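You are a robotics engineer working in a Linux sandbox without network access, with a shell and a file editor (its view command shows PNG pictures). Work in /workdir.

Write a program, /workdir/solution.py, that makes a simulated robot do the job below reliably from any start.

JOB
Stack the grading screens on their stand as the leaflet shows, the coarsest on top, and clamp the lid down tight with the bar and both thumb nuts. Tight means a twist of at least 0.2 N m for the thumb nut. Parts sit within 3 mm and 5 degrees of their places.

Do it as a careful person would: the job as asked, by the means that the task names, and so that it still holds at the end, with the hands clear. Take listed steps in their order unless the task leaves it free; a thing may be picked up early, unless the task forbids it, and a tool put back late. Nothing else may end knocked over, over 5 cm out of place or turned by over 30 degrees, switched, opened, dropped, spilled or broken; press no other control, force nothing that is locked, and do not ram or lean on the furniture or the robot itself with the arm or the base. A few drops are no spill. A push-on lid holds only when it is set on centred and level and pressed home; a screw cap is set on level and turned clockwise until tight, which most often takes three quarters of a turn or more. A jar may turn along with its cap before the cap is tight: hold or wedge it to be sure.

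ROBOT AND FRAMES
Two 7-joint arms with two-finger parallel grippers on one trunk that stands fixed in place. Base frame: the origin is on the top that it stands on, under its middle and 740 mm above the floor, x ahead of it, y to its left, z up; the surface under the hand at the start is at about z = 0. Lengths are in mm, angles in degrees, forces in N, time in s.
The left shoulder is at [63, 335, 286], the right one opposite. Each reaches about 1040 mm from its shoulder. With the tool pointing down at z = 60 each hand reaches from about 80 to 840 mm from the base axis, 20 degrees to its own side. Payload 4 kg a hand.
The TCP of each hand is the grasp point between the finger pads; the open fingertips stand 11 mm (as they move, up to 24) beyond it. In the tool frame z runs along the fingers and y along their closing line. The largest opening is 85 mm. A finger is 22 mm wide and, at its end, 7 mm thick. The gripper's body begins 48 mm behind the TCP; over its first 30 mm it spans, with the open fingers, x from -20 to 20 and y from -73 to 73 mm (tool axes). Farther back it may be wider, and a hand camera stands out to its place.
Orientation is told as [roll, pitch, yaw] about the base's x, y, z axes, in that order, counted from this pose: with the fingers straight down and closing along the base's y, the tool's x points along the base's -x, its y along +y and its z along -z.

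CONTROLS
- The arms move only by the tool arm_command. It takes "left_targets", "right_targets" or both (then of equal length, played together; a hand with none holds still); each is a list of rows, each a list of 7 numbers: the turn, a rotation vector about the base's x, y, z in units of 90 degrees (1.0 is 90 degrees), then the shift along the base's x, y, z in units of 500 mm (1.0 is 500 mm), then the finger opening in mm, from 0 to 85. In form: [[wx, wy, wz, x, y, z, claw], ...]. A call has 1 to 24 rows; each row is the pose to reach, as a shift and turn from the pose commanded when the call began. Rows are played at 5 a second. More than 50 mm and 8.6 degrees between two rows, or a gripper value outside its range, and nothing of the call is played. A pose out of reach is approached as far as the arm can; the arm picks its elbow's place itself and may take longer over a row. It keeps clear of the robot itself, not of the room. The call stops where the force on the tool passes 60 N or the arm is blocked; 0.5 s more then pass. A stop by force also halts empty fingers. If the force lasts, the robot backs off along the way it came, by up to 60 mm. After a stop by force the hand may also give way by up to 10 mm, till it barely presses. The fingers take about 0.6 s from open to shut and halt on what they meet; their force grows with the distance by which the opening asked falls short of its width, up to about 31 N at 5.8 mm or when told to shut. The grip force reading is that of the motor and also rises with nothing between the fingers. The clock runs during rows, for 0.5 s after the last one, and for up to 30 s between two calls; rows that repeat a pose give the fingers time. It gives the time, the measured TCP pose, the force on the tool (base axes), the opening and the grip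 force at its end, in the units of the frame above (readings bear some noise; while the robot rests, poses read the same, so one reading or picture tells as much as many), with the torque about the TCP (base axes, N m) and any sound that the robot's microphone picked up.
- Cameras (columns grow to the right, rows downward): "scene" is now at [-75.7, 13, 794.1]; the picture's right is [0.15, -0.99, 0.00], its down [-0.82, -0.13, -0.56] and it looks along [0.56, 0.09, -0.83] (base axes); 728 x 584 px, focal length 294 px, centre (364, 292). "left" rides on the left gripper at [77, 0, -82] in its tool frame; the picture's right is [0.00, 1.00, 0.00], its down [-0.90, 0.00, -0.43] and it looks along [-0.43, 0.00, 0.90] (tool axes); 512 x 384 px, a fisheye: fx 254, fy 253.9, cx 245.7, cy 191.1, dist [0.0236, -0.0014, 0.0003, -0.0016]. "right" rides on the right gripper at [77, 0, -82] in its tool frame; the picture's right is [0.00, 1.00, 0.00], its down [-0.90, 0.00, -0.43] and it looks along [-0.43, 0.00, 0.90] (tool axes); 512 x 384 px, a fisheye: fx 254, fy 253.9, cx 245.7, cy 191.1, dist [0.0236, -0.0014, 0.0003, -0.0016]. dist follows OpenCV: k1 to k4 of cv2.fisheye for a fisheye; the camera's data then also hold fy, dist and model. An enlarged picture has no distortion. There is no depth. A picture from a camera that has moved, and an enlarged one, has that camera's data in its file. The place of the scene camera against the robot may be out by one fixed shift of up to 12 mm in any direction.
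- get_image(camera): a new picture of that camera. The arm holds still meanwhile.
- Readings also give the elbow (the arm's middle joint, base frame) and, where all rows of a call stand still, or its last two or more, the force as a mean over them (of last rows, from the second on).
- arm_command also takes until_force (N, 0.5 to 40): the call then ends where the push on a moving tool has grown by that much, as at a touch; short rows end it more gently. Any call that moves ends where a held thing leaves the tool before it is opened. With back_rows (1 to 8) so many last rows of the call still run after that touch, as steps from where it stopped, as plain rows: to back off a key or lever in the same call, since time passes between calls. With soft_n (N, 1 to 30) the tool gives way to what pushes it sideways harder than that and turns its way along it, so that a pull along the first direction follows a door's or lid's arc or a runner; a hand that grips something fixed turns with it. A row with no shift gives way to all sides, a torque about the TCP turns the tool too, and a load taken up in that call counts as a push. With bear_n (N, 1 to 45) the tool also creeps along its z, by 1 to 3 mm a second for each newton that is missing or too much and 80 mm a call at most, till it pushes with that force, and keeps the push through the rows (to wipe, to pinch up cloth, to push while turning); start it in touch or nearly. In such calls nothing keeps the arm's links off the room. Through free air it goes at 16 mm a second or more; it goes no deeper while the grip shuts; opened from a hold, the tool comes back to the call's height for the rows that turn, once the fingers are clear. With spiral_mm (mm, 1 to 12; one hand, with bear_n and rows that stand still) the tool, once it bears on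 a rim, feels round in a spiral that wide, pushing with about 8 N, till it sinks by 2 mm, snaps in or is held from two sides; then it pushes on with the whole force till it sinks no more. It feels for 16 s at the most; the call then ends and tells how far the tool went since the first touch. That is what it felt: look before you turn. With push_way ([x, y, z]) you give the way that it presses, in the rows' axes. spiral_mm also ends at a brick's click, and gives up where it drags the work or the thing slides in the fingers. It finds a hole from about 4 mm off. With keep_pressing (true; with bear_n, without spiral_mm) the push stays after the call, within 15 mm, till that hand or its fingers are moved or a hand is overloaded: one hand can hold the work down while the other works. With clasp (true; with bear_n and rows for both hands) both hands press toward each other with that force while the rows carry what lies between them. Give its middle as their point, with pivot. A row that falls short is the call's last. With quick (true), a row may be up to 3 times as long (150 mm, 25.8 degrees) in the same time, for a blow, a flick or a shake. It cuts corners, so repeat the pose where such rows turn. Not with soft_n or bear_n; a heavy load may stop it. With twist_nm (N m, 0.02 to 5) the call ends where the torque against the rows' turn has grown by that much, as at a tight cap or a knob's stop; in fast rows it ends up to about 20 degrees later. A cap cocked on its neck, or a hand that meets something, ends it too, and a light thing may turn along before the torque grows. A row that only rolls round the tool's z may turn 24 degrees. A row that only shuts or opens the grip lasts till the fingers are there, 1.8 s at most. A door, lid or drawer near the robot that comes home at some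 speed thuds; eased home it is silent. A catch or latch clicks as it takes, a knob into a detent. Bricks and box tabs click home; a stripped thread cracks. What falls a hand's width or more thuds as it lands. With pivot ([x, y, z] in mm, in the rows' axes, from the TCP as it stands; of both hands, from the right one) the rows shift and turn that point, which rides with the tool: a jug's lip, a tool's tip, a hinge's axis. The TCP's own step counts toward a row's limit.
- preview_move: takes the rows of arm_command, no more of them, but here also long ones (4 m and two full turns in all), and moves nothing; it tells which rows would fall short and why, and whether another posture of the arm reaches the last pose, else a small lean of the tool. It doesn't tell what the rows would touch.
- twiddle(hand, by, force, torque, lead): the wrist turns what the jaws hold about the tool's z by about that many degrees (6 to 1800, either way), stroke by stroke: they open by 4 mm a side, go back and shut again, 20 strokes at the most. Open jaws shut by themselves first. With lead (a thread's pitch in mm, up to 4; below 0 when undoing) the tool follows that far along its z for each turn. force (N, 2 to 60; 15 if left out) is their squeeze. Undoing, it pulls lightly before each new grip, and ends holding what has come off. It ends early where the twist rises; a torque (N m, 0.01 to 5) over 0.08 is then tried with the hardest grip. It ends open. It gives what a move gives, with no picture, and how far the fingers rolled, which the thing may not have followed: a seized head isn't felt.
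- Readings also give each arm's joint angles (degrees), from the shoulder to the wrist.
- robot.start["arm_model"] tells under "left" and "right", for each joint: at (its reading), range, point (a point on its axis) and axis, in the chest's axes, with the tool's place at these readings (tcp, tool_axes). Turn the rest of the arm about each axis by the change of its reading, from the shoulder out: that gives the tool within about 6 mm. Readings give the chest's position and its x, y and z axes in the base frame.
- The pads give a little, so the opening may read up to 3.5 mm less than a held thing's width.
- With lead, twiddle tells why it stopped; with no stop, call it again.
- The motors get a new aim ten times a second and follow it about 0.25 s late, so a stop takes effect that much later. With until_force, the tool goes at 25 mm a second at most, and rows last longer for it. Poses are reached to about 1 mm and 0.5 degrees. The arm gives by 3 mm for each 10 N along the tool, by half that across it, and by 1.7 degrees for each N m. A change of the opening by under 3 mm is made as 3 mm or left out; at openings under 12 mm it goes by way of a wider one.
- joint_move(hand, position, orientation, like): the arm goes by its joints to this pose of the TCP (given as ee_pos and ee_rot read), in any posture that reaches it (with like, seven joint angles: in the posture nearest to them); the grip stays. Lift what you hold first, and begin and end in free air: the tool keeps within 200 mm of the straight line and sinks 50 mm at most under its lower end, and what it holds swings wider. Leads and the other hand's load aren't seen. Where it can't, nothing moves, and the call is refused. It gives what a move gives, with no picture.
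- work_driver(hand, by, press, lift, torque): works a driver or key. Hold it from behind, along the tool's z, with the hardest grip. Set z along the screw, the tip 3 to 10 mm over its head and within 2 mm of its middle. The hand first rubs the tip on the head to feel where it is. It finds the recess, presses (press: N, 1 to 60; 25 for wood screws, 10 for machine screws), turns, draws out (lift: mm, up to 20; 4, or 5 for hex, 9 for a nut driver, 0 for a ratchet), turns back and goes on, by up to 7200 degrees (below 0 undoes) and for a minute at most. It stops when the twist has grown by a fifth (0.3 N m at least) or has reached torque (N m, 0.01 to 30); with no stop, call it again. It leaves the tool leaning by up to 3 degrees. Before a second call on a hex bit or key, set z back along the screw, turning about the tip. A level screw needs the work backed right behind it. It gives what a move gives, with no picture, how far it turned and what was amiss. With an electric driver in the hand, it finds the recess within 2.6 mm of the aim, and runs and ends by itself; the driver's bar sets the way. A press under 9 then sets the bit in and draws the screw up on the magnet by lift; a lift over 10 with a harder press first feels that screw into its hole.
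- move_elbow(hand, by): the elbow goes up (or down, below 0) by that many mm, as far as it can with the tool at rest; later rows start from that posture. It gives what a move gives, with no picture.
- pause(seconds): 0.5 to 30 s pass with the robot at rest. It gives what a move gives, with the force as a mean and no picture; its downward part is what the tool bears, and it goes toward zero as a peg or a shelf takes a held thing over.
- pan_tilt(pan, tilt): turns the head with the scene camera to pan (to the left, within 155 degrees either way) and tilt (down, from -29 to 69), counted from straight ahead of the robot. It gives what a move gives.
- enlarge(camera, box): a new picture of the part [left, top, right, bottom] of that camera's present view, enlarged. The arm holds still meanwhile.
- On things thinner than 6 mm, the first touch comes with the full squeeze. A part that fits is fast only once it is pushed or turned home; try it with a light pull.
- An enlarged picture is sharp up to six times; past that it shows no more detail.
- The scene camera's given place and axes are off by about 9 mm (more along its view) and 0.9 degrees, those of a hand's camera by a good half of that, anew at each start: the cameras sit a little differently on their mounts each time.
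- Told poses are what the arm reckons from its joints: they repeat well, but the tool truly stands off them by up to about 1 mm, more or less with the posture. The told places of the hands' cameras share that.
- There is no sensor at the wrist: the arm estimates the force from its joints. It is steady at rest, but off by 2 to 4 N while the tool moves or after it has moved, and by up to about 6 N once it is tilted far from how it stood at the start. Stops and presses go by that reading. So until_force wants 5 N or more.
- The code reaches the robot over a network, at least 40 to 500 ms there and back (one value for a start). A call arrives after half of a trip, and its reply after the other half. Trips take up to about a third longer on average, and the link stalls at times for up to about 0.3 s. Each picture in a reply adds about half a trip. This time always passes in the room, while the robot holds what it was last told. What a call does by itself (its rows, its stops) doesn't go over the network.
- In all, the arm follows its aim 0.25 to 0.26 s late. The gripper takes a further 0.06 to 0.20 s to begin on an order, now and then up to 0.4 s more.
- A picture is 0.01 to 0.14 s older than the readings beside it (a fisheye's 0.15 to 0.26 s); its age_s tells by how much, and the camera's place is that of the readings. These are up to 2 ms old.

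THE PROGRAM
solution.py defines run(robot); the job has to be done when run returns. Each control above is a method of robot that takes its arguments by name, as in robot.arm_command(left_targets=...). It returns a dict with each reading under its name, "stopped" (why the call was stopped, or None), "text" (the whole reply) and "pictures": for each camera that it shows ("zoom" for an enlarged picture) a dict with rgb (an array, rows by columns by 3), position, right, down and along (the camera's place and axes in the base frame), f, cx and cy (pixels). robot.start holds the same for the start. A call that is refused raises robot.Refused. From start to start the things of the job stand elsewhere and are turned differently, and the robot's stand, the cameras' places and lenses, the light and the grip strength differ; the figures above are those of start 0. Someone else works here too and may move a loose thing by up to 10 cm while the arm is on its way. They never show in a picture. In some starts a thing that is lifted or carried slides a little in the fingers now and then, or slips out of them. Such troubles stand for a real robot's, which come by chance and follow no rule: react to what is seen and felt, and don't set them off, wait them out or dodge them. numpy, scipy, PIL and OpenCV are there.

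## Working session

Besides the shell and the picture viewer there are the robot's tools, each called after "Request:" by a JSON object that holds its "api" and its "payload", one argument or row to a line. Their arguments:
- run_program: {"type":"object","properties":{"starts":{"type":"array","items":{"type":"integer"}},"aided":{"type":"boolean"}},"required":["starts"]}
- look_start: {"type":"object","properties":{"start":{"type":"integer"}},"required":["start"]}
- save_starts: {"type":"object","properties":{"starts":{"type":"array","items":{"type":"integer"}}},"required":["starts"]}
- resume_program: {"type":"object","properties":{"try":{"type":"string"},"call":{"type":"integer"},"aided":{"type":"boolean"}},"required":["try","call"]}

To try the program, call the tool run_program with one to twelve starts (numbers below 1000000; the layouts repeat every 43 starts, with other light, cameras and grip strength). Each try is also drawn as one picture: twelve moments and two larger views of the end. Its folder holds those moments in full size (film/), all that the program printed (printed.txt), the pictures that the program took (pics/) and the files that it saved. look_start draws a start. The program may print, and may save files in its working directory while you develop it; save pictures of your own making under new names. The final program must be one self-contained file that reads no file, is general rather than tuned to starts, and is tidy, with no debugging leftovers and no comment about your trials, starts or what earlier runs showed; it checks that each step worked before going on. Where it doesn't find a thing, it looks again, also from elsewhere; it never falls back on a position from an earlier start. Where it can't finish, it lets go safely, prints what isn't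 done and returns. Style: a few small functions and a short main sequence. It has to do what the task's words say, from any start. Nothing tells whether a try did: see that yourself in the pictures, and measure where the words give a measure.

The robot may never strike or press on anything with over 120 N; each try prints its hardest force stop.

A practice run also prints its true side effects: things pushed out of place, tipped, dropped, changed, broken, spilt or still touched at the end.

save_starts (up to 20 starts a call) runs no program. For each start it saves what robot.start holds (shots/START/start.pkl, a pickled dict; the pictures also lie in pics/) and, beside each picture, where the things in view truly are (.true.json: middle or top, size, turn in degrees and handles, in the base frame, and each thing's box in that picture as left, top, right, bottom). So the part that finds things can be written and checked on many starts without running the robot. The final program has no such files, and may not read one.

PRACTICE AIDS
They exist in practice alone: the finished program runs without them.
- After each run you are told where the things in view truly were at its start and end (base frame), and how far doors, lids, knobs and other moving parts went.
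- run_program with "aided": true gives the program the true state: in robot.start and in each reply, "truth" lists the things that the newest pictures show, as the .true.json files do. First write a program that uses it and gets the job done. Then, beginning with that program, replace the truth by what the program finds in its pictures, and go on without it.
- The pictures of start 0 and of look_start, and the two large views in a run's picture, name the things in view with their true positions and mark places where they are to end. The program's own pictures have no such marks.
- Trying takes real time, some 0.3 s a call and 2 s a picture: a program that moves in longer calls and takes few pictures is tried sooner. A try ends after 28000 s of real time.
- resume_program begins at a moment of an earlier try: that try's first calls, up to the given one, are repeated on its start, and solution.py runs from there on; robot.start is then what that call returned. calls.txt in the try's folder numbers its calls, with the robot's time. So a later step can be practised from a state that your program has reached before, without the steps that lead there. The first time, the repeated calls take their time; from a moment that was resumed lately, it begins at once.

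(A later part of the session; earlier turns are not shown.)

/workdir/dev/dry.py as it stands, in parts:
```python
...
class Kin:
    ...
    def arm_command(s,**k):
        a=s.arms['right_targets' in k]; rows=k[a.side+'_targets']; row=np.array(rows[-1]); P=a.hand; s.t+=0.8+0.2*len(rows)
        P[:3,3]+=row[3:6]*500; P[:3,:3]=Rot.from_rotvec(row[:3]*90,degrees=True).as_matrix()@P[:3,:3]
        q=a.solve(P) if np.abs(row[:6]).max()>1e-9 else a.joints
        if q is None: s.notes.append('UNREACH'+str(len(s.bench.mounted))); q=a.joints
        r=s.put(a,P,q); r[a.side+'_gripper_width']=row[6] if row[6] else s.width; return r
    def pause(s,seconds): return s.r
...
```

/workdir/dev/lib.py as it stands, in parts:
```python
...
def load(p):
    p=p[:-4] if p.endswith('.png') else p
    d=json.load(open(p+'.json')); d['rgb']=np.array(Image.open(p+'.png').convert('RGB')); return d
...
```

```bash
cd /workdir; cut -c1-210 runs/014_start17/printed.txt | sed -n 5,400p | grep -v "hold (" | head -170
```

```text
[40 t104] take green screen left False -8.00 (196.6 38.1 38.0 | -161.0 0.0 0.0) (149.9 -54.7 38.0 | -135.0 0.0 0.0)
[47 t121] inspect green screen True (211.6 -8.8 -0.0 | 63.0 -0.0 -0.0) 0.88 0.89 False
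[50 t128] gripped 4.30 (-0.1 -0.3 -0.2 | 0.1 -0.1 -0.1)
[56 t141] take pan right True 0.00 (390.6 -283.7 27.5 | -164.0 0.0 0.0) (273.9 -9.6 43.4 | -179.7 -0.0 -0.0)
[59 t147] inspect pan True (458.3 -263.3 -0.0 | -164.9 -0.0 -0.0) 0.90 0.95 False
[62 t154] gripped 20.20 (-0.1 0.1 -0.1 | 0.1 0.0 -0.1)
[75 t184] down (0.0 -0.2 1.9 | -0.1 0.1 0.1) 1.80 [-0.1  1.5 -0.3]
[79 t187] check pan (0.3 -0.3 0.1 | 0.1 -0.1 -0.5) 0.99
[79 t187] take blue screen right True -2.10 (301.7 211.8 27.5 | 24.0 0.0 0.0) (273.9 -9.6 69.4 | -179.7 -0.0 -0.0)
[83 t203] inspect blue screen True (237.1 183.2 -0.0 | 23.3 -0.0 0.0) 0.90 0.96 False
[86 t210] gripped 20.20 (0.1 0.1 -0.2 | 0.1 0.0 -0.1)
[97 t240] down (0.1 -0.2 2.4 | 0.2 0.2 0.0) 2.10 [-0.3  0.8  3.2]
[101 t244] check blue screen (0.7 -0.0 0.0 | 0.1 -0.7 -0.0) 0.99
[101 t244] take green screen right True -3.10 (185.3 -19.0 27.5 | 90.0 0.0 0.0) (273.9 -9.6 95.4 | -179.7 -0.0 -0.0)
[105 t254] inspect green screen True (184.1 -89.2 -0.0 | 89.2 -0.0 -0.0) 0.92 0.92 False
[108 t261] gripped 20.20 (-0.6 0.2 0.0 | -0.1 0.0 0.1)
[119 t286] down (0.7 0.4 2.3 | -0.1 0.1 -0.0) 2.10 [0.7 0.3 0.5]
[123 t290] check green screen (0.2 0.1 0.1 | -0.1 -0.5 -0.1) 0.98
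[123 t290] take yellow screen left True -0.10 (638.7 215.5 27.5 | 22.0 0.0 0.0) (275.0 -9.9 121.1 | -179.9 -0.0 0.0)
[128 t309] inspect yellow screen True (575.4 189.5 -0.0 | 163.4 -0.0 0.0) 0.98 0.99 False
[128 t309] take yellow screen left True -0.10 (507.4 209.8 27.5 | 163.4 -0.0 0.0) (275.0 -9.9 121.1 | -179.9 -0.0 0.0)
[131 t320] inspect yellow screen True (575.1 189.8 -0.0 | 163.4 -0.0 -0.0) 0.93 0.94 False
[134 t327] gripped 20.20 (0.0 0.3 -0.1 | 0.1 0.1 0.0)
[135 t328]   STOP arm_command stopped in row 6 (left hand): the held thing left the tool; the commanded pose is now the measured one
[135 t328] MISHAP yellow screen: the yellow screen slipped out of the fingers
[137 t331] take yellow screen left True -0.10 (507.1 209.7 27.5 | 163.5 0.0 0.0) (275.0 -9.9 121.1 | -179.9 -0.0 0.0)
[141 t335] inspect yellow screen True (570.2 192.8 -0.0 | 163.3 -0.0 -0.0) 0.97 0.93 False
[144 t342] gripped 20.20 (-0.0 -0.2 0.5 | 0.2 0.1 0.0)
[157 t368] down (-0.1 0.5 0.0 | -0.1 0.1 0.0) -0.00 [ 0.7 -0.1  4. ]
[161 t373] check yellow screen (-0.0 0.7 -0.0 | -0.4 -0.7 -0.2) 0.98
[161 t373] take red screen left True -2.00 (233.5 -192.4 27.5 | 118.0 0.0 0.0) (275.1 -9.9 147.1 | -179.9 -0.0 0.0)
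[166 t383] inspect red screen True (265.1 -254.4 -0.0 | 115.2 -0.0 -0.0) 0.91 0.94 False
[169 t391] gripped 20.20 (0.2 -0.2 0.0 | -0.1 0.0 0.2)
[180 t410] down (0.2 -0.0 0.6 | 0.1 0.3 -0.0) 0.20 [ 0.3 -0.1  3.4]
[184 t414] check red screen (0.5 -0.0 -0.0 | -0.2 -0.6 -0.1) 0.97
[184 t414] take lid right True -4.10 (238.8 350.9 33.9 | 105.0 0.0 0.0) (345.0 -9.3 179.9 | -149.7 -0.0 -0.1)
[191 t430] inspect lid True (241.0 350.1 -0.0 | 0.0 -0.0 0.0) 0.88 0.84 False
[194 t438] gripped 43.90 (-0.3 -0.3 0.1 | -0.0 0.0 0.2)
[205 t459] down (0.1 0.1 -1.2 | -0.2 -0.1 -0.0) -1.20 [1.1 0.5 2.6]
[209 t463] check lid (0.1 0.1 -1.2 | 0.0 -0.2 0.0) 0.94
[209 t463] take bar right True -16.40 (476.8 -31.3 27.8 | 90.0 20.0 0.0) (345.0 -17.1 197.7 | -89.7 20.0 -0.0)
[214 t474] inspect bar True (476.8 -39.9 -0.0 | 92.2 0.0 0.0) 0.81 0.94 False
[217 t481] gripped 28.10 (-0.0 -0.1 -0.2 | 0.1 0.0 -0.0)
[229 t509] down (-0.6 -0.3 -0.9 | -0.0 0.3 0.1) -0.90 [-1.7 -0.1  3.4]
[233 t512] check bar (-0.2 -0.3 -0.2 | -0.1 0.2 0.1) 0.87
[233 t512] take nut left True 0.00 (410.8 256.9 25.4 | -90.0 0.0 0.0) (345.9 64.2 209.0 | -179.9 -0.0 0.0)
[238 t521] inspect nut True (414.1 254.3 -0.0 | 0.0 -0.0 0.0) 0.91 0.99 False
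[241 t528] gripped 27.40 (-0.5 -0.0 -0.2 | 0.1 -0.1 0.1)
[253 t546] down (-0.0 -0.1 8.0 | 0.1 0.2 -0.1) -0.00 [ 1.6 -1.1  0.9]
[254 t610] twiddle None 900.00 (-0.5 0.0 32.5 | 179.9 1.8 0.1) [ -1.4  32.3 -65.4 101.6  30.   67.7 107. ]
[260 t624] nut (0.8 -0.1 2.9 | -0.0 0.0 0.0) 0.92
[262 t689] twiddle None 900.00 (0.3 0.0 24.7 | 179.8 -0.4 0.2) [  0.7  30.  -61.8 104.   29.8  64.  107. ]
[268 t702] nut (0.2 -0.2 0.8 | -0.0 0.0 -0.0) 0.89
[270 t767] twiddle None 811.00 (0.0 0.2 27.5 | 87.3 -0.3 0.1) [ -6.   52.4 -93.1 103.6  52.8  83.9 175.8]
[276 t784] nut (0.2 -0.2 0.1 | -0.0 0.0 -0.0) 0.90
[278 t845]   STOP twiddle the twist at the wrist rose to the torque asked for
[278 t845] twiddle the twist at the wrist rose to the torque asked for 294.00 (-0.3 -0.7 29.1 | -132.0 -0.0 -0.6) [  5.2  25.  -52.  104.1  22.5  61.2  66.5]
[284 t856] nut (1.7 -0.2 -2.4 | -0.0 0.0 0.0) 0.99
[286 t893]   STOP twiddle the twist at the wrist rose to the torque asked for
[286 t893] twiddle the twist at the wrist rose to the torque asked for 305.00 (-0.1 -0.1 29.7 | -124.8 -0.2 -0.2) [  7.2  24.5 -49.3 103.7  21.2  61.4  60.4]
[292 t904] nut (1.6 -0.0 -2.5 | 0.0 0.0 0.0) 0.93
[294 t965]   STOP twiddle the twist at the wrist rose to the torque asked for
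[294 t965] twiddle the twist at the wrist rose to the torque asked for 473.00 (-0.2 -0.4 30.5 | -132.1 -0.4 0.1) [  6.1  25.3 -51.6 103.3  22.7  62.4  66.2]
[300 t976] nut (1.2 -0.1 -2.2 | 0.0 0.0 -0.0) 0.88
[302 t1037]   STOP twiddle the twist at the wrist rose to the torque asked for
[302 t1037] twiddle the twist at the wrist rose to the torque asked for 462.00 (0.2 -0.1 30.1 | -134.3 -0.5 -0.2) [  6.   25.2 -51.7 103.6  22.8  62.1  68.2]
[308 t1049] nut (1.5 -0.0 -1.9 | -0.0 0.0 0.0) 0.93
[310 t1086]   STOP twiddle the twist at the wrist rose to the torque asked for
[310 t1086] twiddle the twist at the wrist rose to the torque asked for 294.00 (-0.3 0.0 29.8 | -132.6 -0.3 0.1) [  6.3  25.2 -51.  103.4  22.3  62.1  67.1]
[316 t1098] nut (1.2 0.1 -1.7 | -0.0 0.0 -0.0) 0.90
[318 t1177] twiddle None 694.00 (0.4 -0.2 30.9 | -153.4 -0.0 -0.3) [  5.3  25.1 -51.9 103.7  22.1  61.7  88.1]
[324 t1189] nut (1.3 -0.1 -2.0 | -0.0 0.0 -0.0) 0.93
[325 t1192] MISHAP nut: the nut doesn't get tight
[325 t1192] take nut right False -8.00 (372.5 -444.0 27.8 | -105.0 -20.0 0.0) (345.7 -175.5 27.8 | 90.0 -20.0 0.0)
[329 t1197] inspect nut True (370.3 -451.8 0.0 | 0.0 -0.0 -0.0) 0.93 0.92 False
[332 t1204] gripped 27.70 (0.0 -0.1 -0.2 | -0.2 -0.0 -0.2)
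[338 t1221] take nut right True -0.60 (345.7 -169.1 25.4 | 120.0 0.0 0.0) (344.6 64.7 209.4 | -179.7 -0.0 -0.0)
[343 t1228] inspect nut True (346.2 -170.1 -0.0 | -0.0 -0.0 -0.0) 0.90 0.97 False
[346 t1235] gripped 27.70 (0.1 -0.2 -0.4 | -0.2 -0.1 0.1)
[359 t1255] down (0.3 -0.1 13.0 | -0.0 0.1 0.2) 5.00 [ 0.5 -1.1 -0.4]
[365 t1261] down (0.1 -0.4 12.8 | -0.0 0.1 0.2) 4.80 [ 0.2  0.7 -0.3]
[366 t1278] spiral (-0.3 -0.6 11.5 | 0.8 0.1 -0.2) 3.50 head pan, tilt: [-2.8, 59.9]
[372 t1284] down (-0.4 -0.5 13.2 | -0.0 0.1 -0.2) 5.20 [1.6 0.6 0.7]
[373 t1302] spiral (2.4 0.4 12.6 | -0.5 0.5 -0.2) 4.60 head pan, tilt: [-2.8, 59.9]
[379 t1308] down (0.6 0.2 12.9 | 0.2 0.0 0.1) 4.90 [-0.2  1.3  0.3]
[380 t1325] spiral (8.3 9.0 14.2 | -2.3 0.7 0.1) 6.30 head pan, tilt: [-2.8, 59.9]
[387 t1332] down (0.2 0.1 13.6 | -0.0 0.1 -0.1) 5.60 [ 0.2  1.  -0.4]
[388 t1338]   STOP arm_command stopped in row 2 (right hand): it sank and bears again, or is held from two sides; the commanded pose is now the measured one
[388 t1338] spiral (2.3 0.1 13.3 | -1.2 0.6 -0.8) 5.40 stopped in row 2 (right hand): it sank and bears again, or is held from two sides; the commanded pose is now the measured one
[390 t1340] MISHAP nut: the nut doesn't go on
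[397 t1363] take nut right True -1.40 (346.2 -170.1 25.4 | 45.0 -0.0 -0.0) (344.6 64.7 209.4 | -179.7 -0.0 -0.0)
[403 t1388] inspect nut True (345.0 -171.2 -0.0 | -0.0 0.0 -0.0) 0.91 0.97 False
[406 t1395] gripped 28.10 (-0.0 0.3 0.4 | 0.1 -0.0 -0.1)
[417 t1414] down (0.6 -0.2 13.3 | 0.2 -0.1 -0.1) 5.30 [ 2.2 -0.2  0.8]
[423 t1420] down (0.1 -0.4 12.5 | 0.1 0.0 -0.1) 4.50 [-0.1  2.1  1.4]
[424 t1437] spiral (-0.3 -0.7 10.0 | 0.4 -0.1 -0.2) 2.00 head pan, tilt: [-2.8, 59.9]
[425 t1501] twiddle None 870.00 (-8.5 1.7 40.3 | -148.9 3.2 2.4) [  80.3   36.1   50.7   83.3  -30.6   77.3 -175.4]
[431 t1512] nut (-7.2 -0.5 10.6 | -0.0 0.0 0.0) 0.97
[433 t1579]   STOP twiddle the twist at the wrist rose to the torque asked for
[433 t1579] twiddle the twist at the wrist rose to the torque asked for 342.00 (0.2 0.3 34.8 | 6.6 -0.7 -0.4) [ 62.7  28.5  14.2  86.   -8.1  66.7 -40. ]
[438 t1584] nut (3.1 0.2 10.8 | 0.0 0.0 -0.0) 0.92
[440 t1648] twiddle None 690.00 (-1.7 -0.6 33.1 | -149.8 0.5 0.3) [  87.1   37.2   57.5   86.7  -32.5   74.3 -175.3]
[446 t1660] nut (0.9 -0.8 11.0 | 0.0 0.0 0.0) 0.91
[448 t1694]   STOP twiddle the twist at the wrist rose to the torque asked for
[448 t1694] twiddle the twist at the wrist rose to the torque asked for 190.00 (0.6 0.0 33.0 | -9.0 0.3 -0.1) [ 65.2  28.5  17.1  86.7  -8.8  65.9 -55.2]
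[453 t1699] nut (6.2 -0.8 10.5 | 0.0 0.0 0.0) 0.89
[455 t1762]   STOP twiddle the twist at the wrist rose to the torque asked for
[455 t1762] twiddle the twist at the wrist rose to the torque asked for 343.00 (-1.2 0.5 33.1 | -15.7 -0.1 0.1) [ 65.5  29.   18.2  86.1  -9.7  66.7 -60.9]
[460 t1768] nut (5.8 -1.0 9.9 | -0.0 0.0 0.0) 0.89
[462 t1808]   STOP twiddle the twist at the wrist rose to the torque asked for
[462 t1808] twiddle the twist at the wrist rose to the torque asked for 162.00 (-10.0 2.6 33.8 | -14.6 0.3 -0.6) [ 65.   28.8  18.8  86.2  -9.9  66.  -58.7]
[467 t1813] nut (1.3 0.1 -2.6 | 0.0 0.0 -0.0) 0.90
[469 t1893] twiddle None 578.00 (-0.0 0.0 28.3 | -37.8 -0.0 -0.1) [ 64.1  28.8  15.6  87.   -8.3  65.2 -84.3]
[474 t1899] nut (1.9 0.0 -3.3 | 0.0 0.0 0.0) 0.94
[476 t1970]   STOP twiddle the twist at the wrist rose to the torque asked for
[476 t1970] twiddle the twist at the wrist rose to the torque asked for 344.00 (-0.1 -0.2 27.5 | -16.1 -0.2 0.2) [ 65.1  29.2  17.5  86.7  -9.5  65.8 -61.6]
[481 t1975] nut (1.9 -0.1 -3.2 | 0.0 0.0 0.0) 0.93
[483 t2054] twiddle None 578.00 (0.1 -0.1 27.3 | -37.4 -0.1 -0.3) [ 63.7  28.7  15.2  87.3  -8.3  64.8 -83.9]
[488 t2060] nut (1.5 -0.2 -2.7 | -0.0 0.0 -0.0) 0.95
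[489 t2062] MISHAP nut: the nut doesn't get tight
[490 t2062] take nut left True 0.00 (440.8 137.9 25.4 | -150.0 0.0 0.0) (345.9 64.2 209.0 | -179.9 -0.0 0.0)
[497 t2073] inspect nut True (457.8 125.3 -0.0 | -0.0 -0.0 0.0) 0.88 0.98 False
[497 t2073] take nut left True 0.00 (457.8 125.3 25.4 | -150.0 0.0 -0.0) (345.9 64.2 209.0 | -179.9 -0.0 0.0)
[500 t2076] inspect nut True (457.8 125.3 -0.0 | -0.0 -0.0 0.0) 0.92 0.99 False
[503 t2082] gripped 27.70 (0.3 0.4 -0.5 | 0.1 0.1 0.2)
[516 t2101] down (-0.3 0.4 13.7 | -0.0 0.2 0.1) 5.70 [0.5 1.9 0.3]
[522 t2107] down (0.2 0.2 13.9 | -0.0 -0.1 -0.0) 5.90 [2.  2.2 0.7]
[523 t2124] spiral (0.1 0.6 11.7 | -1.3 0.1 -0.0) 3.70 head pan, tilt: [-2.8, 59.9]
[529 t2130] down (0.3 0.3 13.8 | 0.1 -0.0 -0.0) 5.80 [ 1.3  1.9 -0.6]
[530 t2147] spiral (0.5 0.1 13.4 | -1.4 0.3 0.4) 5.40 head pan, tilt: [-2.8, 59.9]
[536 t2153] down (-0.5 0.3 14.1 | -0.1 0.1 0.1) 6.10 [ 3.4 -0.5 -0.1]
[537 t2170] spiral (0.2 5.1 15.1 | -2.6 0.6 0.1) 7.10 head pan, tilt: [-2.8, 59.9]
[544 t2178] down (0.2 0.2 14.4 | -0.1 0.0 -0.0) 6.40 [1.4 1.4 1.8]
[545 t2195] spiral (-6.3 -0.3 13.8 | -1.5 0.0 0.3) 5.80 head pan, tilt: [-2.8, 59.9]
[548 t2199] MISHAP nut: the nut doesn't go on
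[555 t2222] take nut left True 0.00 (457.8 125.3 25.4 | -0.0 -0.0 0.0) (345.9 64.2 209.0 | -179.9 -0.0 0.0)
[559 t2225] inspect nut True (456.7 125.4 -0.0 | -0.0 0.0 -0.0) 0.90 0.97 False
[562 t2232] gripped 26.60 (0.0 -0.2 -0.4 | -0.1 -0.0 -0.2)
[573 t2255] down (0.3 0.2 14.1 | 0.1 0.2 0.1) 6.10 [0.2 3.1 1. ]
[579 t2260] down (0.4 0.0 14.0 | 0.1 0.0 0.2) 6.00 [-0.2  1.8 -0.3]
[580 t2278] spiral (1.8 -0.6 12.5 | -0.9 0.2 0.4) 4.50 head pan, tilt: [-2.8, 59.9]
[586 t2283] down (0.2 0.1 14.2 | 0.1 0.0 -0.2) 6.20 [ 1.8 -0.4  0.8]
[587 t2300] spiral (8.8 -1.8 14.0 | -1.4 0.1 0.3) 6.00 head pan, tilt: [-2.8, 59.9]
[593 t2306] down (0.2 -0.4 14.3 | -0.0 -0.0 -0.1) 6.30 [0.3 2.2 0.8]
[594 t2323] spiral (1.3 4.9 14.9 | -1.7 0.7 0.0) 6.90 head pan, tilt: [-2.8, 59.9]
[600 t2329] down (0.0 0.2 14.4 | -0.0 -0.0 0.0) 6.40 [0.3 1.9 1.4]
[601 t2346] spiral (8.0 -0.4 14.4 | -2.0 0.2 0.7) 6.40 head pan, tilt: [-2.8, 59.9]
[603 t2348] MISHAP nut: the nut doesn't go on
[610 t2370] take nut left True 0.00 (456.7 125.4 25.4 | -0.0 0.0 -0.0) (345.9 64.2 209.0 | -179.9 -0.0 0.0)
[614 t2374] inspect nut True (456.4 125.5 -0.0 | -0.0 0.0 -0.0) 0.91 0.99 False
[617 t2381] gripped 26.60 (-0.0 0.2 -0.2 | 0.1 -0.1 -0.2)
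[628 t2404] down (0.1 -0.2 14.5 | 0.1 0.1 -0.1) 6.50 [-0.5  1.7  0.8]
[634 t2409] down (0.2 -0.2 14.0 | 0.1 0.1 -0.1) 6.00 [1.1 1.9 0.2]
[635 t2427] spiral (-1.0 -0.2 12.3 | 1.2 0.1 -0.2) 4.30 head pan, tilt: [-2.8, 59.9]
[641 t2433] down (-0.4 0.1 14.0 | 0.2 -0.0 0.1) 6.00 [0.9 1.5 0.8]
[642 t2450] spiral (-2.7 -0.0 13.4 | -1.6 -0.0 0.1) 5.40 head pan, tilt: [-2.8, 59.9]
[648 t2456] down (-0.2 0.1 13.9 | 0.1 -0.1 0.1) 5.90 [-0.3  1.4 -0.3]
[649 t2473] spiral (3.4 -1.3 14.3 | -1.5 0.0 0.4) 6.30 head pan, tilt: [-2.8, 59.9]
[655 t2479] down (0.3 0.3 14.2 | -0.0 -0.0 0.0) 6.20 [-0.2  0.5 -0.1]
[656 t2496] spiral (-3.9 -0.2 13.9 | -0.5 0.7 0.1) 6.00 head pan, tilt: [-2.8, 59.9]
[658 t2498] MISHAP nut: the nut doesn't go on
[665 t2520] take nut left True 0.00 (456.4 125.5 25.4 | -0.0 0.0 -0.0) (345.9 64.2 209.0 | -179.9 -0.0 0.0)
[669 t2524] inspect nut True (456.7 125.3 0.0 | -0.0 0.0 -0.0) 0.92 0.95 False
[672 t2530] gripped 26.60 (0.1 0.0 -0.4 | 0.2 -0.1 0.1)
[683 t2554] down (0.9 -0.1 13.9 | -0.0 -0.2 -0.2) 5.90 [ 0.3  0.5 -0.7]
[689 t2559] down (0.2 -0.0 13.6 | -0.0 -0.1 -0.2) 5.60 [ 0.   0.7 -0.3]
[690 t2576] spiral (0.1 -0.1 10.9 | -0.9 0.2 0.0) 2.90 head pan, tilt: [-2.8, 59.9]
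[696 t2582] down (0.1 0.3 13.8 | -0.1 0.3 0.0) 5.80 [ 2.5  1.1 -1.6]
[697 t2600] spiral (3.5 -0.6 12.0 | -1.3 0.4 0.2) 4.00 head pan, tilt: [-2.8, 59.9]
[703 t2605] down (-0.5 0.2 13.8 | -0.2 0.0 0.1) 5.80 [ 1.  -0.2 -0.6]
```

```bash
cd /workdir; python - <<'E'
import pickle
for run in ['014_start1','014_start2','013_start0','014_start17']:
    R=pickle.load(open(f'runs/{run}/record.pkl','rb'))
    print('=====',run)
    for n,name,kw,r in R:
        if name=='twiddle':
            sd=kw['hand']
            print(n,round(r['time']),r['stopped'],r['fingers rolled'],r['strokes'],r[sd+'_ee_pos'],r[sd+'_gripper_width'],r[sd+'_force'],r[sd+'_torque'],'|',[l for l in r['text'].splitlines() if not l.split(':')[0] in r and ':' in l or ':' not in l][-3:])
E
ls -la --time-style=full-iso runs/014*/printed.txt
```

```text
===== 014_start1
226 616 None 900.0 6 [346.6, 64.0, 215.1] 41.4 [-2.1, -1.2, 1.3] [0.34, -0.29, -0.07] | []
234 697 None 900.0 6 [345.7, 64.1, 208.8] 41.4 [-3.1, -0.4, -0.7] [0.05, -0.51, 0.02] | []
242 784 None 900.0 6 [346.2, 64.2, 212.7] 42.2 [-2.5, 0.8, 1.2] [-0.07, -0.39, 0.09] | []
250 867 the twist at the wrist rose to the torque asked for 714.0 6 [345.2, 64.4, 214.2] 42.2 [-2.9, -1.5, 0.8] [0.26, -0.52, 0.01] | []
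258 949 the twist at the wrist rose to the torque asked for 714.0 6 [346.5, 64.1, 214.0] 42.2 [-2.1, -0.9, 0.7] [0.18, -0.44, -0.12] | []
266 1035 None 900.0 6 [345.5, 64.2, 215.6] 41.4 [-2.4, 0.1, 0.9] [-0.02, -0.45, 0.05] | []
274 1121 None 900.0 6 [346.7, 64.4, 215.5] 41.4 [-1.4, -0.6, 1.6] [0.16, -0.31, -0.08] | []
282 1211 None 810.0 7 [345.9, 63.0, 214.9] 41.4 [-1.1, -0.3, 3.0] [0.11, -0.04, -0.02] | []
290 1302 None 900.0 6 [346.7, 64.2, 214.7] 41.4 [-2.8, 1.5, 2.6] [-0.11, -0.59, -0.04] | []
===== 014_start2
228 515 None 900.0 6 [483.6, -275.2, 214.1] 42.2 [1.1, 0.8, -0.5] [-0.14, 0.14, 0.07] | []
236 597 None 900.0 6 [482.0, -275.8, 208.4] 41.3 [1.1, 0.1, 0.3] [0.03, 0.11, 0.08] | []
244 645 the twist at the wrist rose to the torque asked for 376.0 4 [482.6, -276.0, 210.0] 41.3 [0.6, -0.8, 0.0] [0.08, 0.01, 0.09] | []
252 670 the twist at the wrist rose to the torque asked for 0.0 2 [482.5, -276.0, 211.4] 41.6 [1.1, 0.8, 0.3] [-0.14, 0.06, 0.12] | []
274 765 None 900.0 6 [587.5, -380.5, 213.9] 41.3 [0.7, -0.6, 0.5] [-0.01, 0.07, 0.1] | []
282 843 None 900.0 6 [586.9, -381.3, 209.7] 41.3 [0.3, -0.3, -0.7] [0.01, -0.05, 0.08] | []
290 890 the twist at the wrist rose to the torque asked for 366.0 4 [587.0, -379.8, 210.2] 41.3 [-0.6, -1.0, -0.5] [0.13, -0.11, 0.0] | []
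298 917 the twist at the wrist rose to the torque asked for 1.0 2 [587.7, -380.4, 211.0] 42.2 [1.2, -0.4, -0.6] [0.02, 0.14, 0.01] | []
===== 013_start0
308 736 None 900.0 6 [346.9, 63.6, 215.3] 41.2 [0.4, -1.2, 0.9] [0.11, 0.09, 0.0] | []
309 798 None 810.0 6 [346.2, 63.5, 214.0] 41.2 [0.7, -2.1, 1.4] [0.32, 0.08, 0.03] | []
310 851 the twist at the wrist rose to the torque asked for 450.0 5 [346.7, 63.5, 213.4] 41.6 [-0.2, -0.4, 1.8] [0.05, -0.02, -0.02] | []
342 972 None 900.0 6 [347.0, -83.7, 214.8] 41.2 [-0.8, -0.6, -1.0] [0.16, -0.14, 0.03] | []
343 1034 None 730.0 5 [346.7, -84.2, 212.8] 41.2 [-0.5, -1.1, -0.7] [0.17, -0.12, 0.0] | []
344 1103 the twist at the wrist rose to the torque asked for 598.0 6 [346.5, -84.2, 210.9] 41.2 [0.3, -0.5, -0.6] [0.1, 0.04, -0.09] | []
===== 014_start17
254 610 None 900.0 6 [346.4, 64.2, 216.1] 41.8 [2.4, -0.8, -2.0] [0.14, 0.31, -0.1] | []
262 689 None 900.0 6 [345.6, 64.2, 208.3] 41.8 [1.6, 0.7, 1.9] [-0.17, 0.24, 0.04] | []
270 767 None 811.0 7 [345.9, 64.0, 211.1] 41.8 [2.4, 1.4, -1.0] [-0.08, 0.28, -0.04] | []
278 845 the twist at the wrist rose to the torque asked for 294.0 8 [346.2, 64.9, 212.7] 41.0 [0.6, 0.8, -1.2] [-0.09, 0.17, -0.02] | []
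286 893 the twist at the wrist rose to the torque asked for 305.0 4 [346.0, 64.3, 213.3] 42.1 [1.8, 0.0, -0.1] [-0.01, 0.27, 0.06] | []
294 965 the twist at the wrist rose to the torque asked for 473.0 7 [346.1, 64.6, 214.1] 41.0 [0.7, -0.7, -0.7] [0.14, 0.18, 0.02] | []
302 1037 the twist at the wrist rose to the torque asked for 462.0 6 [345.7, 64.3, 213.7] 41.0 [2.4, -1.4, -1.7] [0.28, 0.33, 0.02] | []
310 1086 the twist at the wrist rose to the torque asked for 294.0 4 [346.2, 64.2, 213.4] 41.0 [-0.6, -0.1, -1.2] [0.07, 0.09, -0.05] | []
318 1177 None 694.0 8 [345.5, 64.4, 214.5] 41.8 [1.0, 0.3, -0.9] [-0.02, 0.16, 0.02] | []
425 1501 None 870.0 6 [353.1, 63.0, 224.3] 41.8 [0.9, 2.0, -1.0] [-0.5, 0.2, 0.49] | []
433 1579 the twist at the wrist rose to the torque asked for 342.0 8 [344.4, 64.4, 218.8] 42.1 [0.9, 0.1, 0.2] [0.03, 0.13, 0.27] | []
440 1648 None 690.0 5 [346.3, 65.3, 217.1] 42.1 [0.2, 0.5, -0.2] [-0.17, -0.23, 0.35] | []
448 1694 the twist at the wrist rose to the torque asked for 190.0 4 [344.0, 64.7, 217.0] 42.1 [0.7, 1.1, -1.6] [-0.11, 0.12, 0.15] | []
455 1762 the twist at the wrist rose to the torque asked for 343.0 8 [345.8, 64.2, 217.1] 42.1 [0.7, 1.2, 0.4] [-0.25, 0.15, 0.35] | []
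462 1808 the twist at the wrist rose to the torque asked for 162.0 5 [354.6, 62.2, 217.8] 41.8 [-0.1, 1.8, -0.2] [-0.53, -0.14, 0.29] | []
469 1893 None 578.0 9 [344.6, 64.7, 212.3] 41.8 [0.4, 0.6, 0.1] [-0.41, -0.02, 0.26] | []
476 1970 the twist at the wrist rose to the torque asked for 344.0 9 [344.7, 64.9, 211.5] 42.1 [1.7, 0.8, 0.2] [-0.14, 0.1, 0.29] | []
483 2054 None 578.0 9 [344.5, 64.8, 211.3] 41.8 [0.8, 2.0, 0.2] [-0.54, -0.08, 0.47] | []
-rw-r--r-- 1 agent agent  7582 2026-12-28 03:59:40.162839100 +0000 runs/014_start1/printed.txt
-rw-r--r-- 1 agent agent 23159 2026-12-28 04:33:27.210913187 +0000 runs/014_start17/printed.txt
-rw-r--r-- 1 agent agent  7222 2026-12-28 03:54:45.706828338 +0000 runs/014_start2/printed.txt
```

```bash
cd /workdir; python - <<'E'
import pickle, numpy as np
for run in ['014_start1','014_start2','013_start0','014_start17']:
    R=pickle.load(open(f'runs/{run}/record.pkl','rb'))
    f={'left':[],'right':[]}
    keys=set()
    for n,name,kw,r in R:
        keys|=set(r)
        for sd in f:
            if sd+'_gripper_force' in r and r[sd+'_gripper_force']>10: f[sd].append(r[sd+'_gripper_force'])
        for l in r.get('text','').splitlines():
            if 'sound' in l or 'heard' in l or 'thud' in l or 'click' in l or 'crack' in l: print(run,n,l)
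    print(run,{k:(np.median(v) if v else None) for k,v in f.items()})
print(keys)
R=pickle.load(open(f'runs/014_start1/record.pkl','rb'))
print(R[249][3]['text'])
E
sed -n 236,262p runs/014_start1/calls.txt; cut -c1-210 runs/014_start17/printed.txt | grep -v "hold (" | tail -45 | head -30
```

```text
014_start1 {'left': np.float64(21.8), 'right': np.float64(21.8)}
014_start2 {'left': None, 'right': np.float64(42.8)}
013_start0 {'left': np.float64(30.8), 'right': np.float64(30.8)}
014_start17 462 heard: thud
014_start17 897 heard: thud
014_start17 {'left': np.float64(22.8), 'right': np.float64(22.7)}
{'taken', 'left_torque', "left joints allow a turn about the tool's z of", 'time', 'heard', 'right_force', 'right_ee_pos', 'right_joint angles', 'left_ee_pos', "right joints allow a turn about the tool's z of", 'truth', 'stopped in row 6 (right hand)', 'stopped in row 7 (right hand)', 'stopped (left hand)', 'the left tool went since the first touch', 'stopped in row 2 (right hand)', 'right_ee_rot', 'chest axes', 'left_ee_rot', 'stopped in row 4 (left hand)', 'right_gripper_width', 'left_gripper_force', 'chest position', 'fingers rolled', 'stopped in row 5 (left hand)', 'right_elbow', 'the right tool went since the first touch', 'left_mean force', 'left_joint angles', 'stopped in row 6 (left hand)', 'left_force', 'left_elbow', 'stopped in row 2 (left hand)', 'text', 'right_mean force', 'strokes', 'stopped in row 8 (right hand)', 'right_gripper_force', 'stopped', 'head pan, tilt', 'stopped in row 7 (left hand)', 'left_gripper_width', 'right_torque'}
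time: 866.7
left_ee_pos: [345.2, 64.4, 214.2]
left_ee_rot: [0.1, -0.9, -10.9]
left_force: [-2.9, -1.5, 0.8]
left_mean force: [-2.91, -1.54, 0.86]
left_torque: [0.26, -0.52, 0.01]
left_gripper_width: 42.2
left_gripper_force: 0.0
left_joint angles: [-1.5, 31.1, -66.2, 104.0, 32.1, 65.6, 115.3]
left_elbow: [272.1, 345.0, 648.9]
right_ee_pos: [553.1, -328.5, 885.9]
right_ee_rot: [-78.3, 29.1, 95.8]
right_force: [-2.9, 0.9, 1.4]
right_mean force: [-3.06, 0.88, 1.46]
right_torque: [0.05, 0.12, -0.23]
right_gripper_width: 39.9
right_gripper_force: 0.1
right_joint angles: [1.3, -2.8, 1.0, 44.5, 0.3, 58.6, -60.5]
right_elbow: [39.8, -335.9, 706.1]
chest position: [-0.1, -0.1, 285.9]
chest axes: [[1.0, 0.0, 0.0], [0.0, 1.0, 0.0], [0.0, 0.0, 1.0]]
head pan, tilt: [-3.3, 62.7]
fingers rolled: 714.0
strokes: 6
stopped: the twist at the wrist rose to the torque asked for
236 700.4 s arm_command
237 709.2 s joint_move
238 710.8 s joint_move
239 712.2 s pause
240 712.6 s get_image
241 715.0 s arm_command
242 784.4 s twiddle
243 786.0 s arm_command
244 787.3 s arm_command
245 796.1 s joint_move
246 797.7 s joint_move
247 799.2 s pause
248 799.6 s get_image
249 802.1 s arm_command
250 866.7 s twiddle
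251 868.2 s arm_command
252 869.5 s arm_command
253 878.7 s joint_move
254 880.3 s joint_move
255 881.7 s pause
256 882.2 s get_image
257 884.6 s arm_command
258 948.8 s twiddle
259 950.3 s arm_command
260 951.6 s arm_command
261 960.6 s joint_move
262 962.2 s joint_move
[807 t2884] down (0.5 -0.2 13.7 | 0.1 0.2 0.1) 5.70 [1.5 1.1 0.7]
[808 t2901] spiral (3.5 1.9 13.0 | 0.4 0.4 0.1) 5.00 head pan, tilt: [-2.8, 59.9]
[814 t2907] down (0.1 0.3 13.3 | -0.1 0.1 -0.0) 5.30 [-0.3 -0.4 -1.2]
[815 t2924] spiral (4.1 -1.6 13.0 | -2.0 0.2 0.4) 5.10 head pan, tilt: [-2.8, 59.9]
[821 t2930] down (0.1 0.1 13.8 | -0.2 0.2 0.2) 5.80 [-1.   1.7 -1. ]
[822 t2947] spiral (-1.8 4.8 14.0 | -2.2 0.4 -0.4) 6.10 head pan, tilt: [-2.8, 59.9]
[825 t2951] MISHAP nut: the nut doesn't go on
[832 t2973] take nut left True 0.00 (455.4 125.4 25.4 | 0.0 0.0 -0.0) (345.9 64.2 209.0 | -179.9 -0.0 0.0)
[836 t2977] inspect nut True (454.8 125.1 -0.0 | 0.0 0.0 -0.0) 0.92 0.99 False
[839 t2983] gripped 26.60 (0.0 -0.4 -0.3 | 0.2 -0.1 0.2)
[850 t3007] down (-0.1 -0.2 13.2 | -0.2 0.1 -0.1) 5.20 [ 0.9 -0.5  0.2]
[856 t3012] down (0.0 -0.2 13.6 | -0.2 0.2 -0.1) 5.60 [ 0.7  1.5 -0.6]
[857 t3030] spiral (-0.9 0.4 11.8 | 0.9 0.3 0.3) 3.80 head pan, tilt: [-2.8, 59.9]
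[863 t3035] down (0.1 0.3 14.2 | 0.0 0.0 0.1) 6.20 [-0.7  0.4  1. ]
[864 t3053] spiral (1.0 2.4 14.4 | -1.7 0.4 0.0) 6.40 head pan, tilt: [-2.8, 59.9]
[870 t3058] down (0.2 0.1 14.2 | 0.1 0.1 0.1) 6.20 [-0.1  1.7 -0.9]
[871 t3076] spiral (2.1 5.0 15.4 | -1.3 0.7 0.0) 7.40 head pan, tilt: [-2.8, 59.9]
[877 t3081] down (-0.1 0.1 14.6 | 0.1 0.1 0.0) 6.60 [-0.5  0.8 -0.5]
[878 t3089]   STOP arm_command stopped in row 2 (left hand): it sank and bears again, or is held from two sides; the commanded pose is now the measured one
[878 t3089] spiral (0.3 -0.1 14.2 | -0.7 0.2 0.7) 6.30 stopped in row 2 (left hand): it sank and bears again, or is held from two sides; the commanded pose is now the measured one
[880 t3090] MISHAP nut: the nut doesn't go on
[887 t3113] take nut left True 0.00 (454.8 125.1 25.4 | 0.0 0.0 -0.0) (345.9 64.2 209.0 | -179.9 -0.0 0.0)
[892 t3120] inspect nut True (454.5 125.6 -0.0 | -0.0 0.0 -0.0) 0.90 0.99 False
[895 t3127] gripped 26.60 (-0.2 -0.1 0.1 | -0.1 -0.0 -0.1)
[897 t3132]   STOP joint_move stopped (left hand): the held thing left the tool; the commanded pose is now the measured one
[897 t3132] MISHAP nut: the nut slipped out of the fingers
[898 t3133] take nut left True 0.00 (454.4 125.8 25.4 | -0.1 0.0 0.0) (345.9 64.2 209.0 | -179.9 -0.0 0.0)
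[902 t3138] inspect nut False (455.0 127.8 -0.0 | -0.1 0.0 -0.0) 0.00 0.24 False
[902 t3138] MISHAP nut: the nut isn't where it was
[903 t3138] take nut left False -26.60 (692.4 3.3 27.8 | -45.0 -30.0 0.0) (504.8 0.9 27.8 | -90.0 -30.0 0.0)
```

```bash
cd /workdir; cp solution.py /tmp/solution_v2.py; cp -r src /tmp/src_v2; cat > solution.py <<'E'
import numpy as np
def run(robot):
    S={'claw':48.0}
    def show(tag,r):
        print(tag, round(r['time'],1), r['left_ee_pos'], r['left_ee_rot'], 'F',r['left_force'], 'T',r['left_torque'], r['left_gripper_width'], r['left_gripper_force'], r['left_joint angles'][2::4], r['stopped'], r.get("left joints allow a turn about the tool's z of"), r.get('heard'), flush=True)
        return r
    def cmd(tag,deg=0,dz=0,n=2,**k):
        rows=[[0,0,deg*(i+1)/n/90,0,0,dz*(i+1)/n/500,S['claw']] for i in range(n)]
        return show(tag,robot.arm_command(left_targets=rows,**k))
    r=show('start',robot.start)
    cmd('down',dz=-2)
    for stroke in range(5):
        S['claw']=40.0; cmd('open')
        cmd('back',deg=60 if stroke==0 else 120,n=12)
        S['claw']=0.0; cmd('shut'); 
        for k in range(8):
            cmd('turn',deg=-15,n=3)
    S['claw']=40.0; cmd('open')
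    for tw in (0.15,0.2,0.25,0.3):
        cmd('back',deg=60,n=6)
        S['claw']=0.0; cmd('shut')
        cmd(f'twist{tw}',deg=-60,n=20,twist_nm=tw)
        show('pause',robot.pause(seconds=1))
        S['claw']=40.0; cmd('open')
    cmd('up',dz=50,n=4)
    robot.get_image(camera='left')
E
```

```text
(no output)
```

Request:
{"api": "resume_program", "payload": {
  "try": "014_start1",
  "call": 241
}}

```text
start 1: the program ran to its end; ended at 859 s after 79 calls; force stops 0; side effects: none; picture: runs/015_start1/film.png
truly, at the start (base frame, mm): catch pan middle [458.0, -221.0, 16.0], turned -93.0 degrees; blue grading screen middle [319.0, 195.0, 16.0], turned 66.0 degrees; green grading screen middle [302.0, -377.0, 16.0], turned 95.0 degrees; yellow grading screen middle [642.0, 70.0, 16.0], turned -137.0 degrees; red grading screen middle [219.0, -195.0, 16.0], turned 62.0 degrees; screen lid middle [311.0, 350.0, 12.0], turned -175.0 degrees; clamp bar middle [171.0, 28.0, 7.0], turned -47.0 degrees; thumb nut middle [450.0, 125.0, 7.0], turned -28.0 degrees; thumb nut middle [423.0, -314.0, 7.0], turned 44.0 degrees; grading leaflet middle [640.0, -250.0, 133.0], turned -90.0 degrees
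truly, at the end (base frame, mm): catch pan middle [329.0, -10.0, 32.0], turned -90.0 degrees; blue grading screen middle [329.0, -10.0, 58.0], turned -90.0 degrees; green grading screen middle [329.0, -10.0, 84.0], turned -90.0 degrees; yellow grading screen middle [328.0, -10.0, 110.0], turned -90.0 degrees; red grading screen middle [328.0, -10.0, 136.0], turned -90.0 degrees; screen lid middle [345.0, -10.0, 158.0], turned 156.0 degrees; clamp bar middle [345.0, -10.0, 177.0], turned 90.0 degrees; thumb nut middle [346.0, 64.0, 191.0], turned 67.0 degrees; thumb nut middle [423.0, -314.0, 7.0], turned 44.0 degrees
-0.13] 40.3 0.0 [5.6, -75.9] None [320.0, -170.0] None
shut 827.9 [346.3, 64.7, 209.0] [0.1, -0.1, -144.7] F [-2.8, 1.5, -0.5] T [0.05, -0.34, -0.13] 27.4 22.1 [5.6, -75.8] None [320.0, -170.0] None
twist0.2 829.1 [346.5, 64.8, 209.1] [0.1, -0.1, -145.0] F [-1.8, 0.3, -0.8] T [0.05, -0.43, 0.08] 27.4 21.3 [5.5, -75.5] stopped in row 2 (left hand): the torque grew by the amount asked; the commanded pose is now the measured one [320.0, -170.0] None
pause 831.0 [346.4, 64.8, 209.1] [0.1, -0.1, -144.9] F [-1.4, 0.1, -0.4] T [0.16, -0.49, 0.19] 27.4 21.9 [5.5, -75.6] None None None
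open 832.7 [346.4, 64.8, 209.0] [0.1, -0.1, -144.9] F [-1.8, -0.6, -0.7] T [0.09, -0.45, 0.03] 40.3 0.1 [5.5, -75.6] None [320.0, -170.0] None
back 834.8 [346.4, 64.7, 209.1] [0.3, -0.2, -85.0] F [-1.1, 0.2, -0.2] T [-0.09, -0.3, -0.04] 40.3 0.1 [17.1, -131.4] None [360.0, -110.0] None
shut 836.5 [346.0, 64.5, 208.9] [0.1, -0.2, -85.1] F [-3.5, 0.1, 0.9] T [-0.15, -0.16, 0.03] 27.4 21.6 [17.0, -131.2] None [360.0, -110.0] None
twist0.25 840.6 [346.0, 64.2, 208.7] [0.1, 0.0, -119.3] F [-3.0, -1.8, 1.0] T [0.39, -0.48, -0.15] 27.7 21.8 [10.0, -99.8] stopped in row 12 (left hand): the torque grew by the amount asked; the commanded pose is now the measured one [350.0, -140.0] None
pause 842.5 [346.0, 64.2, 208.7] [0.1, 0.0, -119.2] F [-3.5, -2.8, 1.1] T [0.36, -0.48, -0.11] 27.7 21.9 [10.0, -99.9] None None None
open 844.3 [346.2, 64.4, 208.7] [0.1, 0.0, -119.1] F [-2.6, -2.2, 1.0] T [0.4, -0.49, -0.07] 39.9 0.1 [10.0, -99.8] None [350.0, -140.0] None
back 846.4 [345.7, 64.6, 209.0] [0.3, -0.2, -59.0] F [-1.8, -0.5, 1.2] T [0.34, -0.24, -0.1] 39.9 0.0 [21.8, -155.9] None [360.0, -80.0] None
shut 848.1 [345.8, 64.5, 208.9] [0.2, -0.2, -59.1] F [-2.4, -0.6, 1.5] T [0.21, -0.09, -0.02] 27.7 21.8 [21.7, -155.8] None [360.0, -80.0] None
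twist0.3 853.2 [346.0, 64.1, 208.6] [0.0, 0.1, -92.4] F [-1.1, -0.9, 0.5] T [0.23, -0.19, -0.04] 27.7 21.4 [14.8, -125.0] stopped in row 13 (left hand): the torque grew by the amount asked; the commanded pose is now the measured one [360.0, -110.0] None
pause 855.1 [346.1, 64.1, 208.6] [0.0, 0.1, -92.3] F [-1.2, -1.2, 0.5] T [0.27, -0.21, 0.08] 27.7 21.2 [14.8, -125.1] None None None
open 856.6 [346.0, 64.1, 208.6] [0.0, 0.1, -92.3] F [-1.5, -1.2, 0.6] T [0.22, -0.24, 0.03] 39.9 0.0 [14.8, -125.1] None [360.0, -110.0] None
up 858.3 [345.6, 63.9, 259.3] [0.0, 0.1, -92.3] F [-1.6, -1.6, -2.3] T [0.25, -0.32, 0.0] 39.9 0.1 [15.0, -126.3] None [360.0, -50.0] None
```

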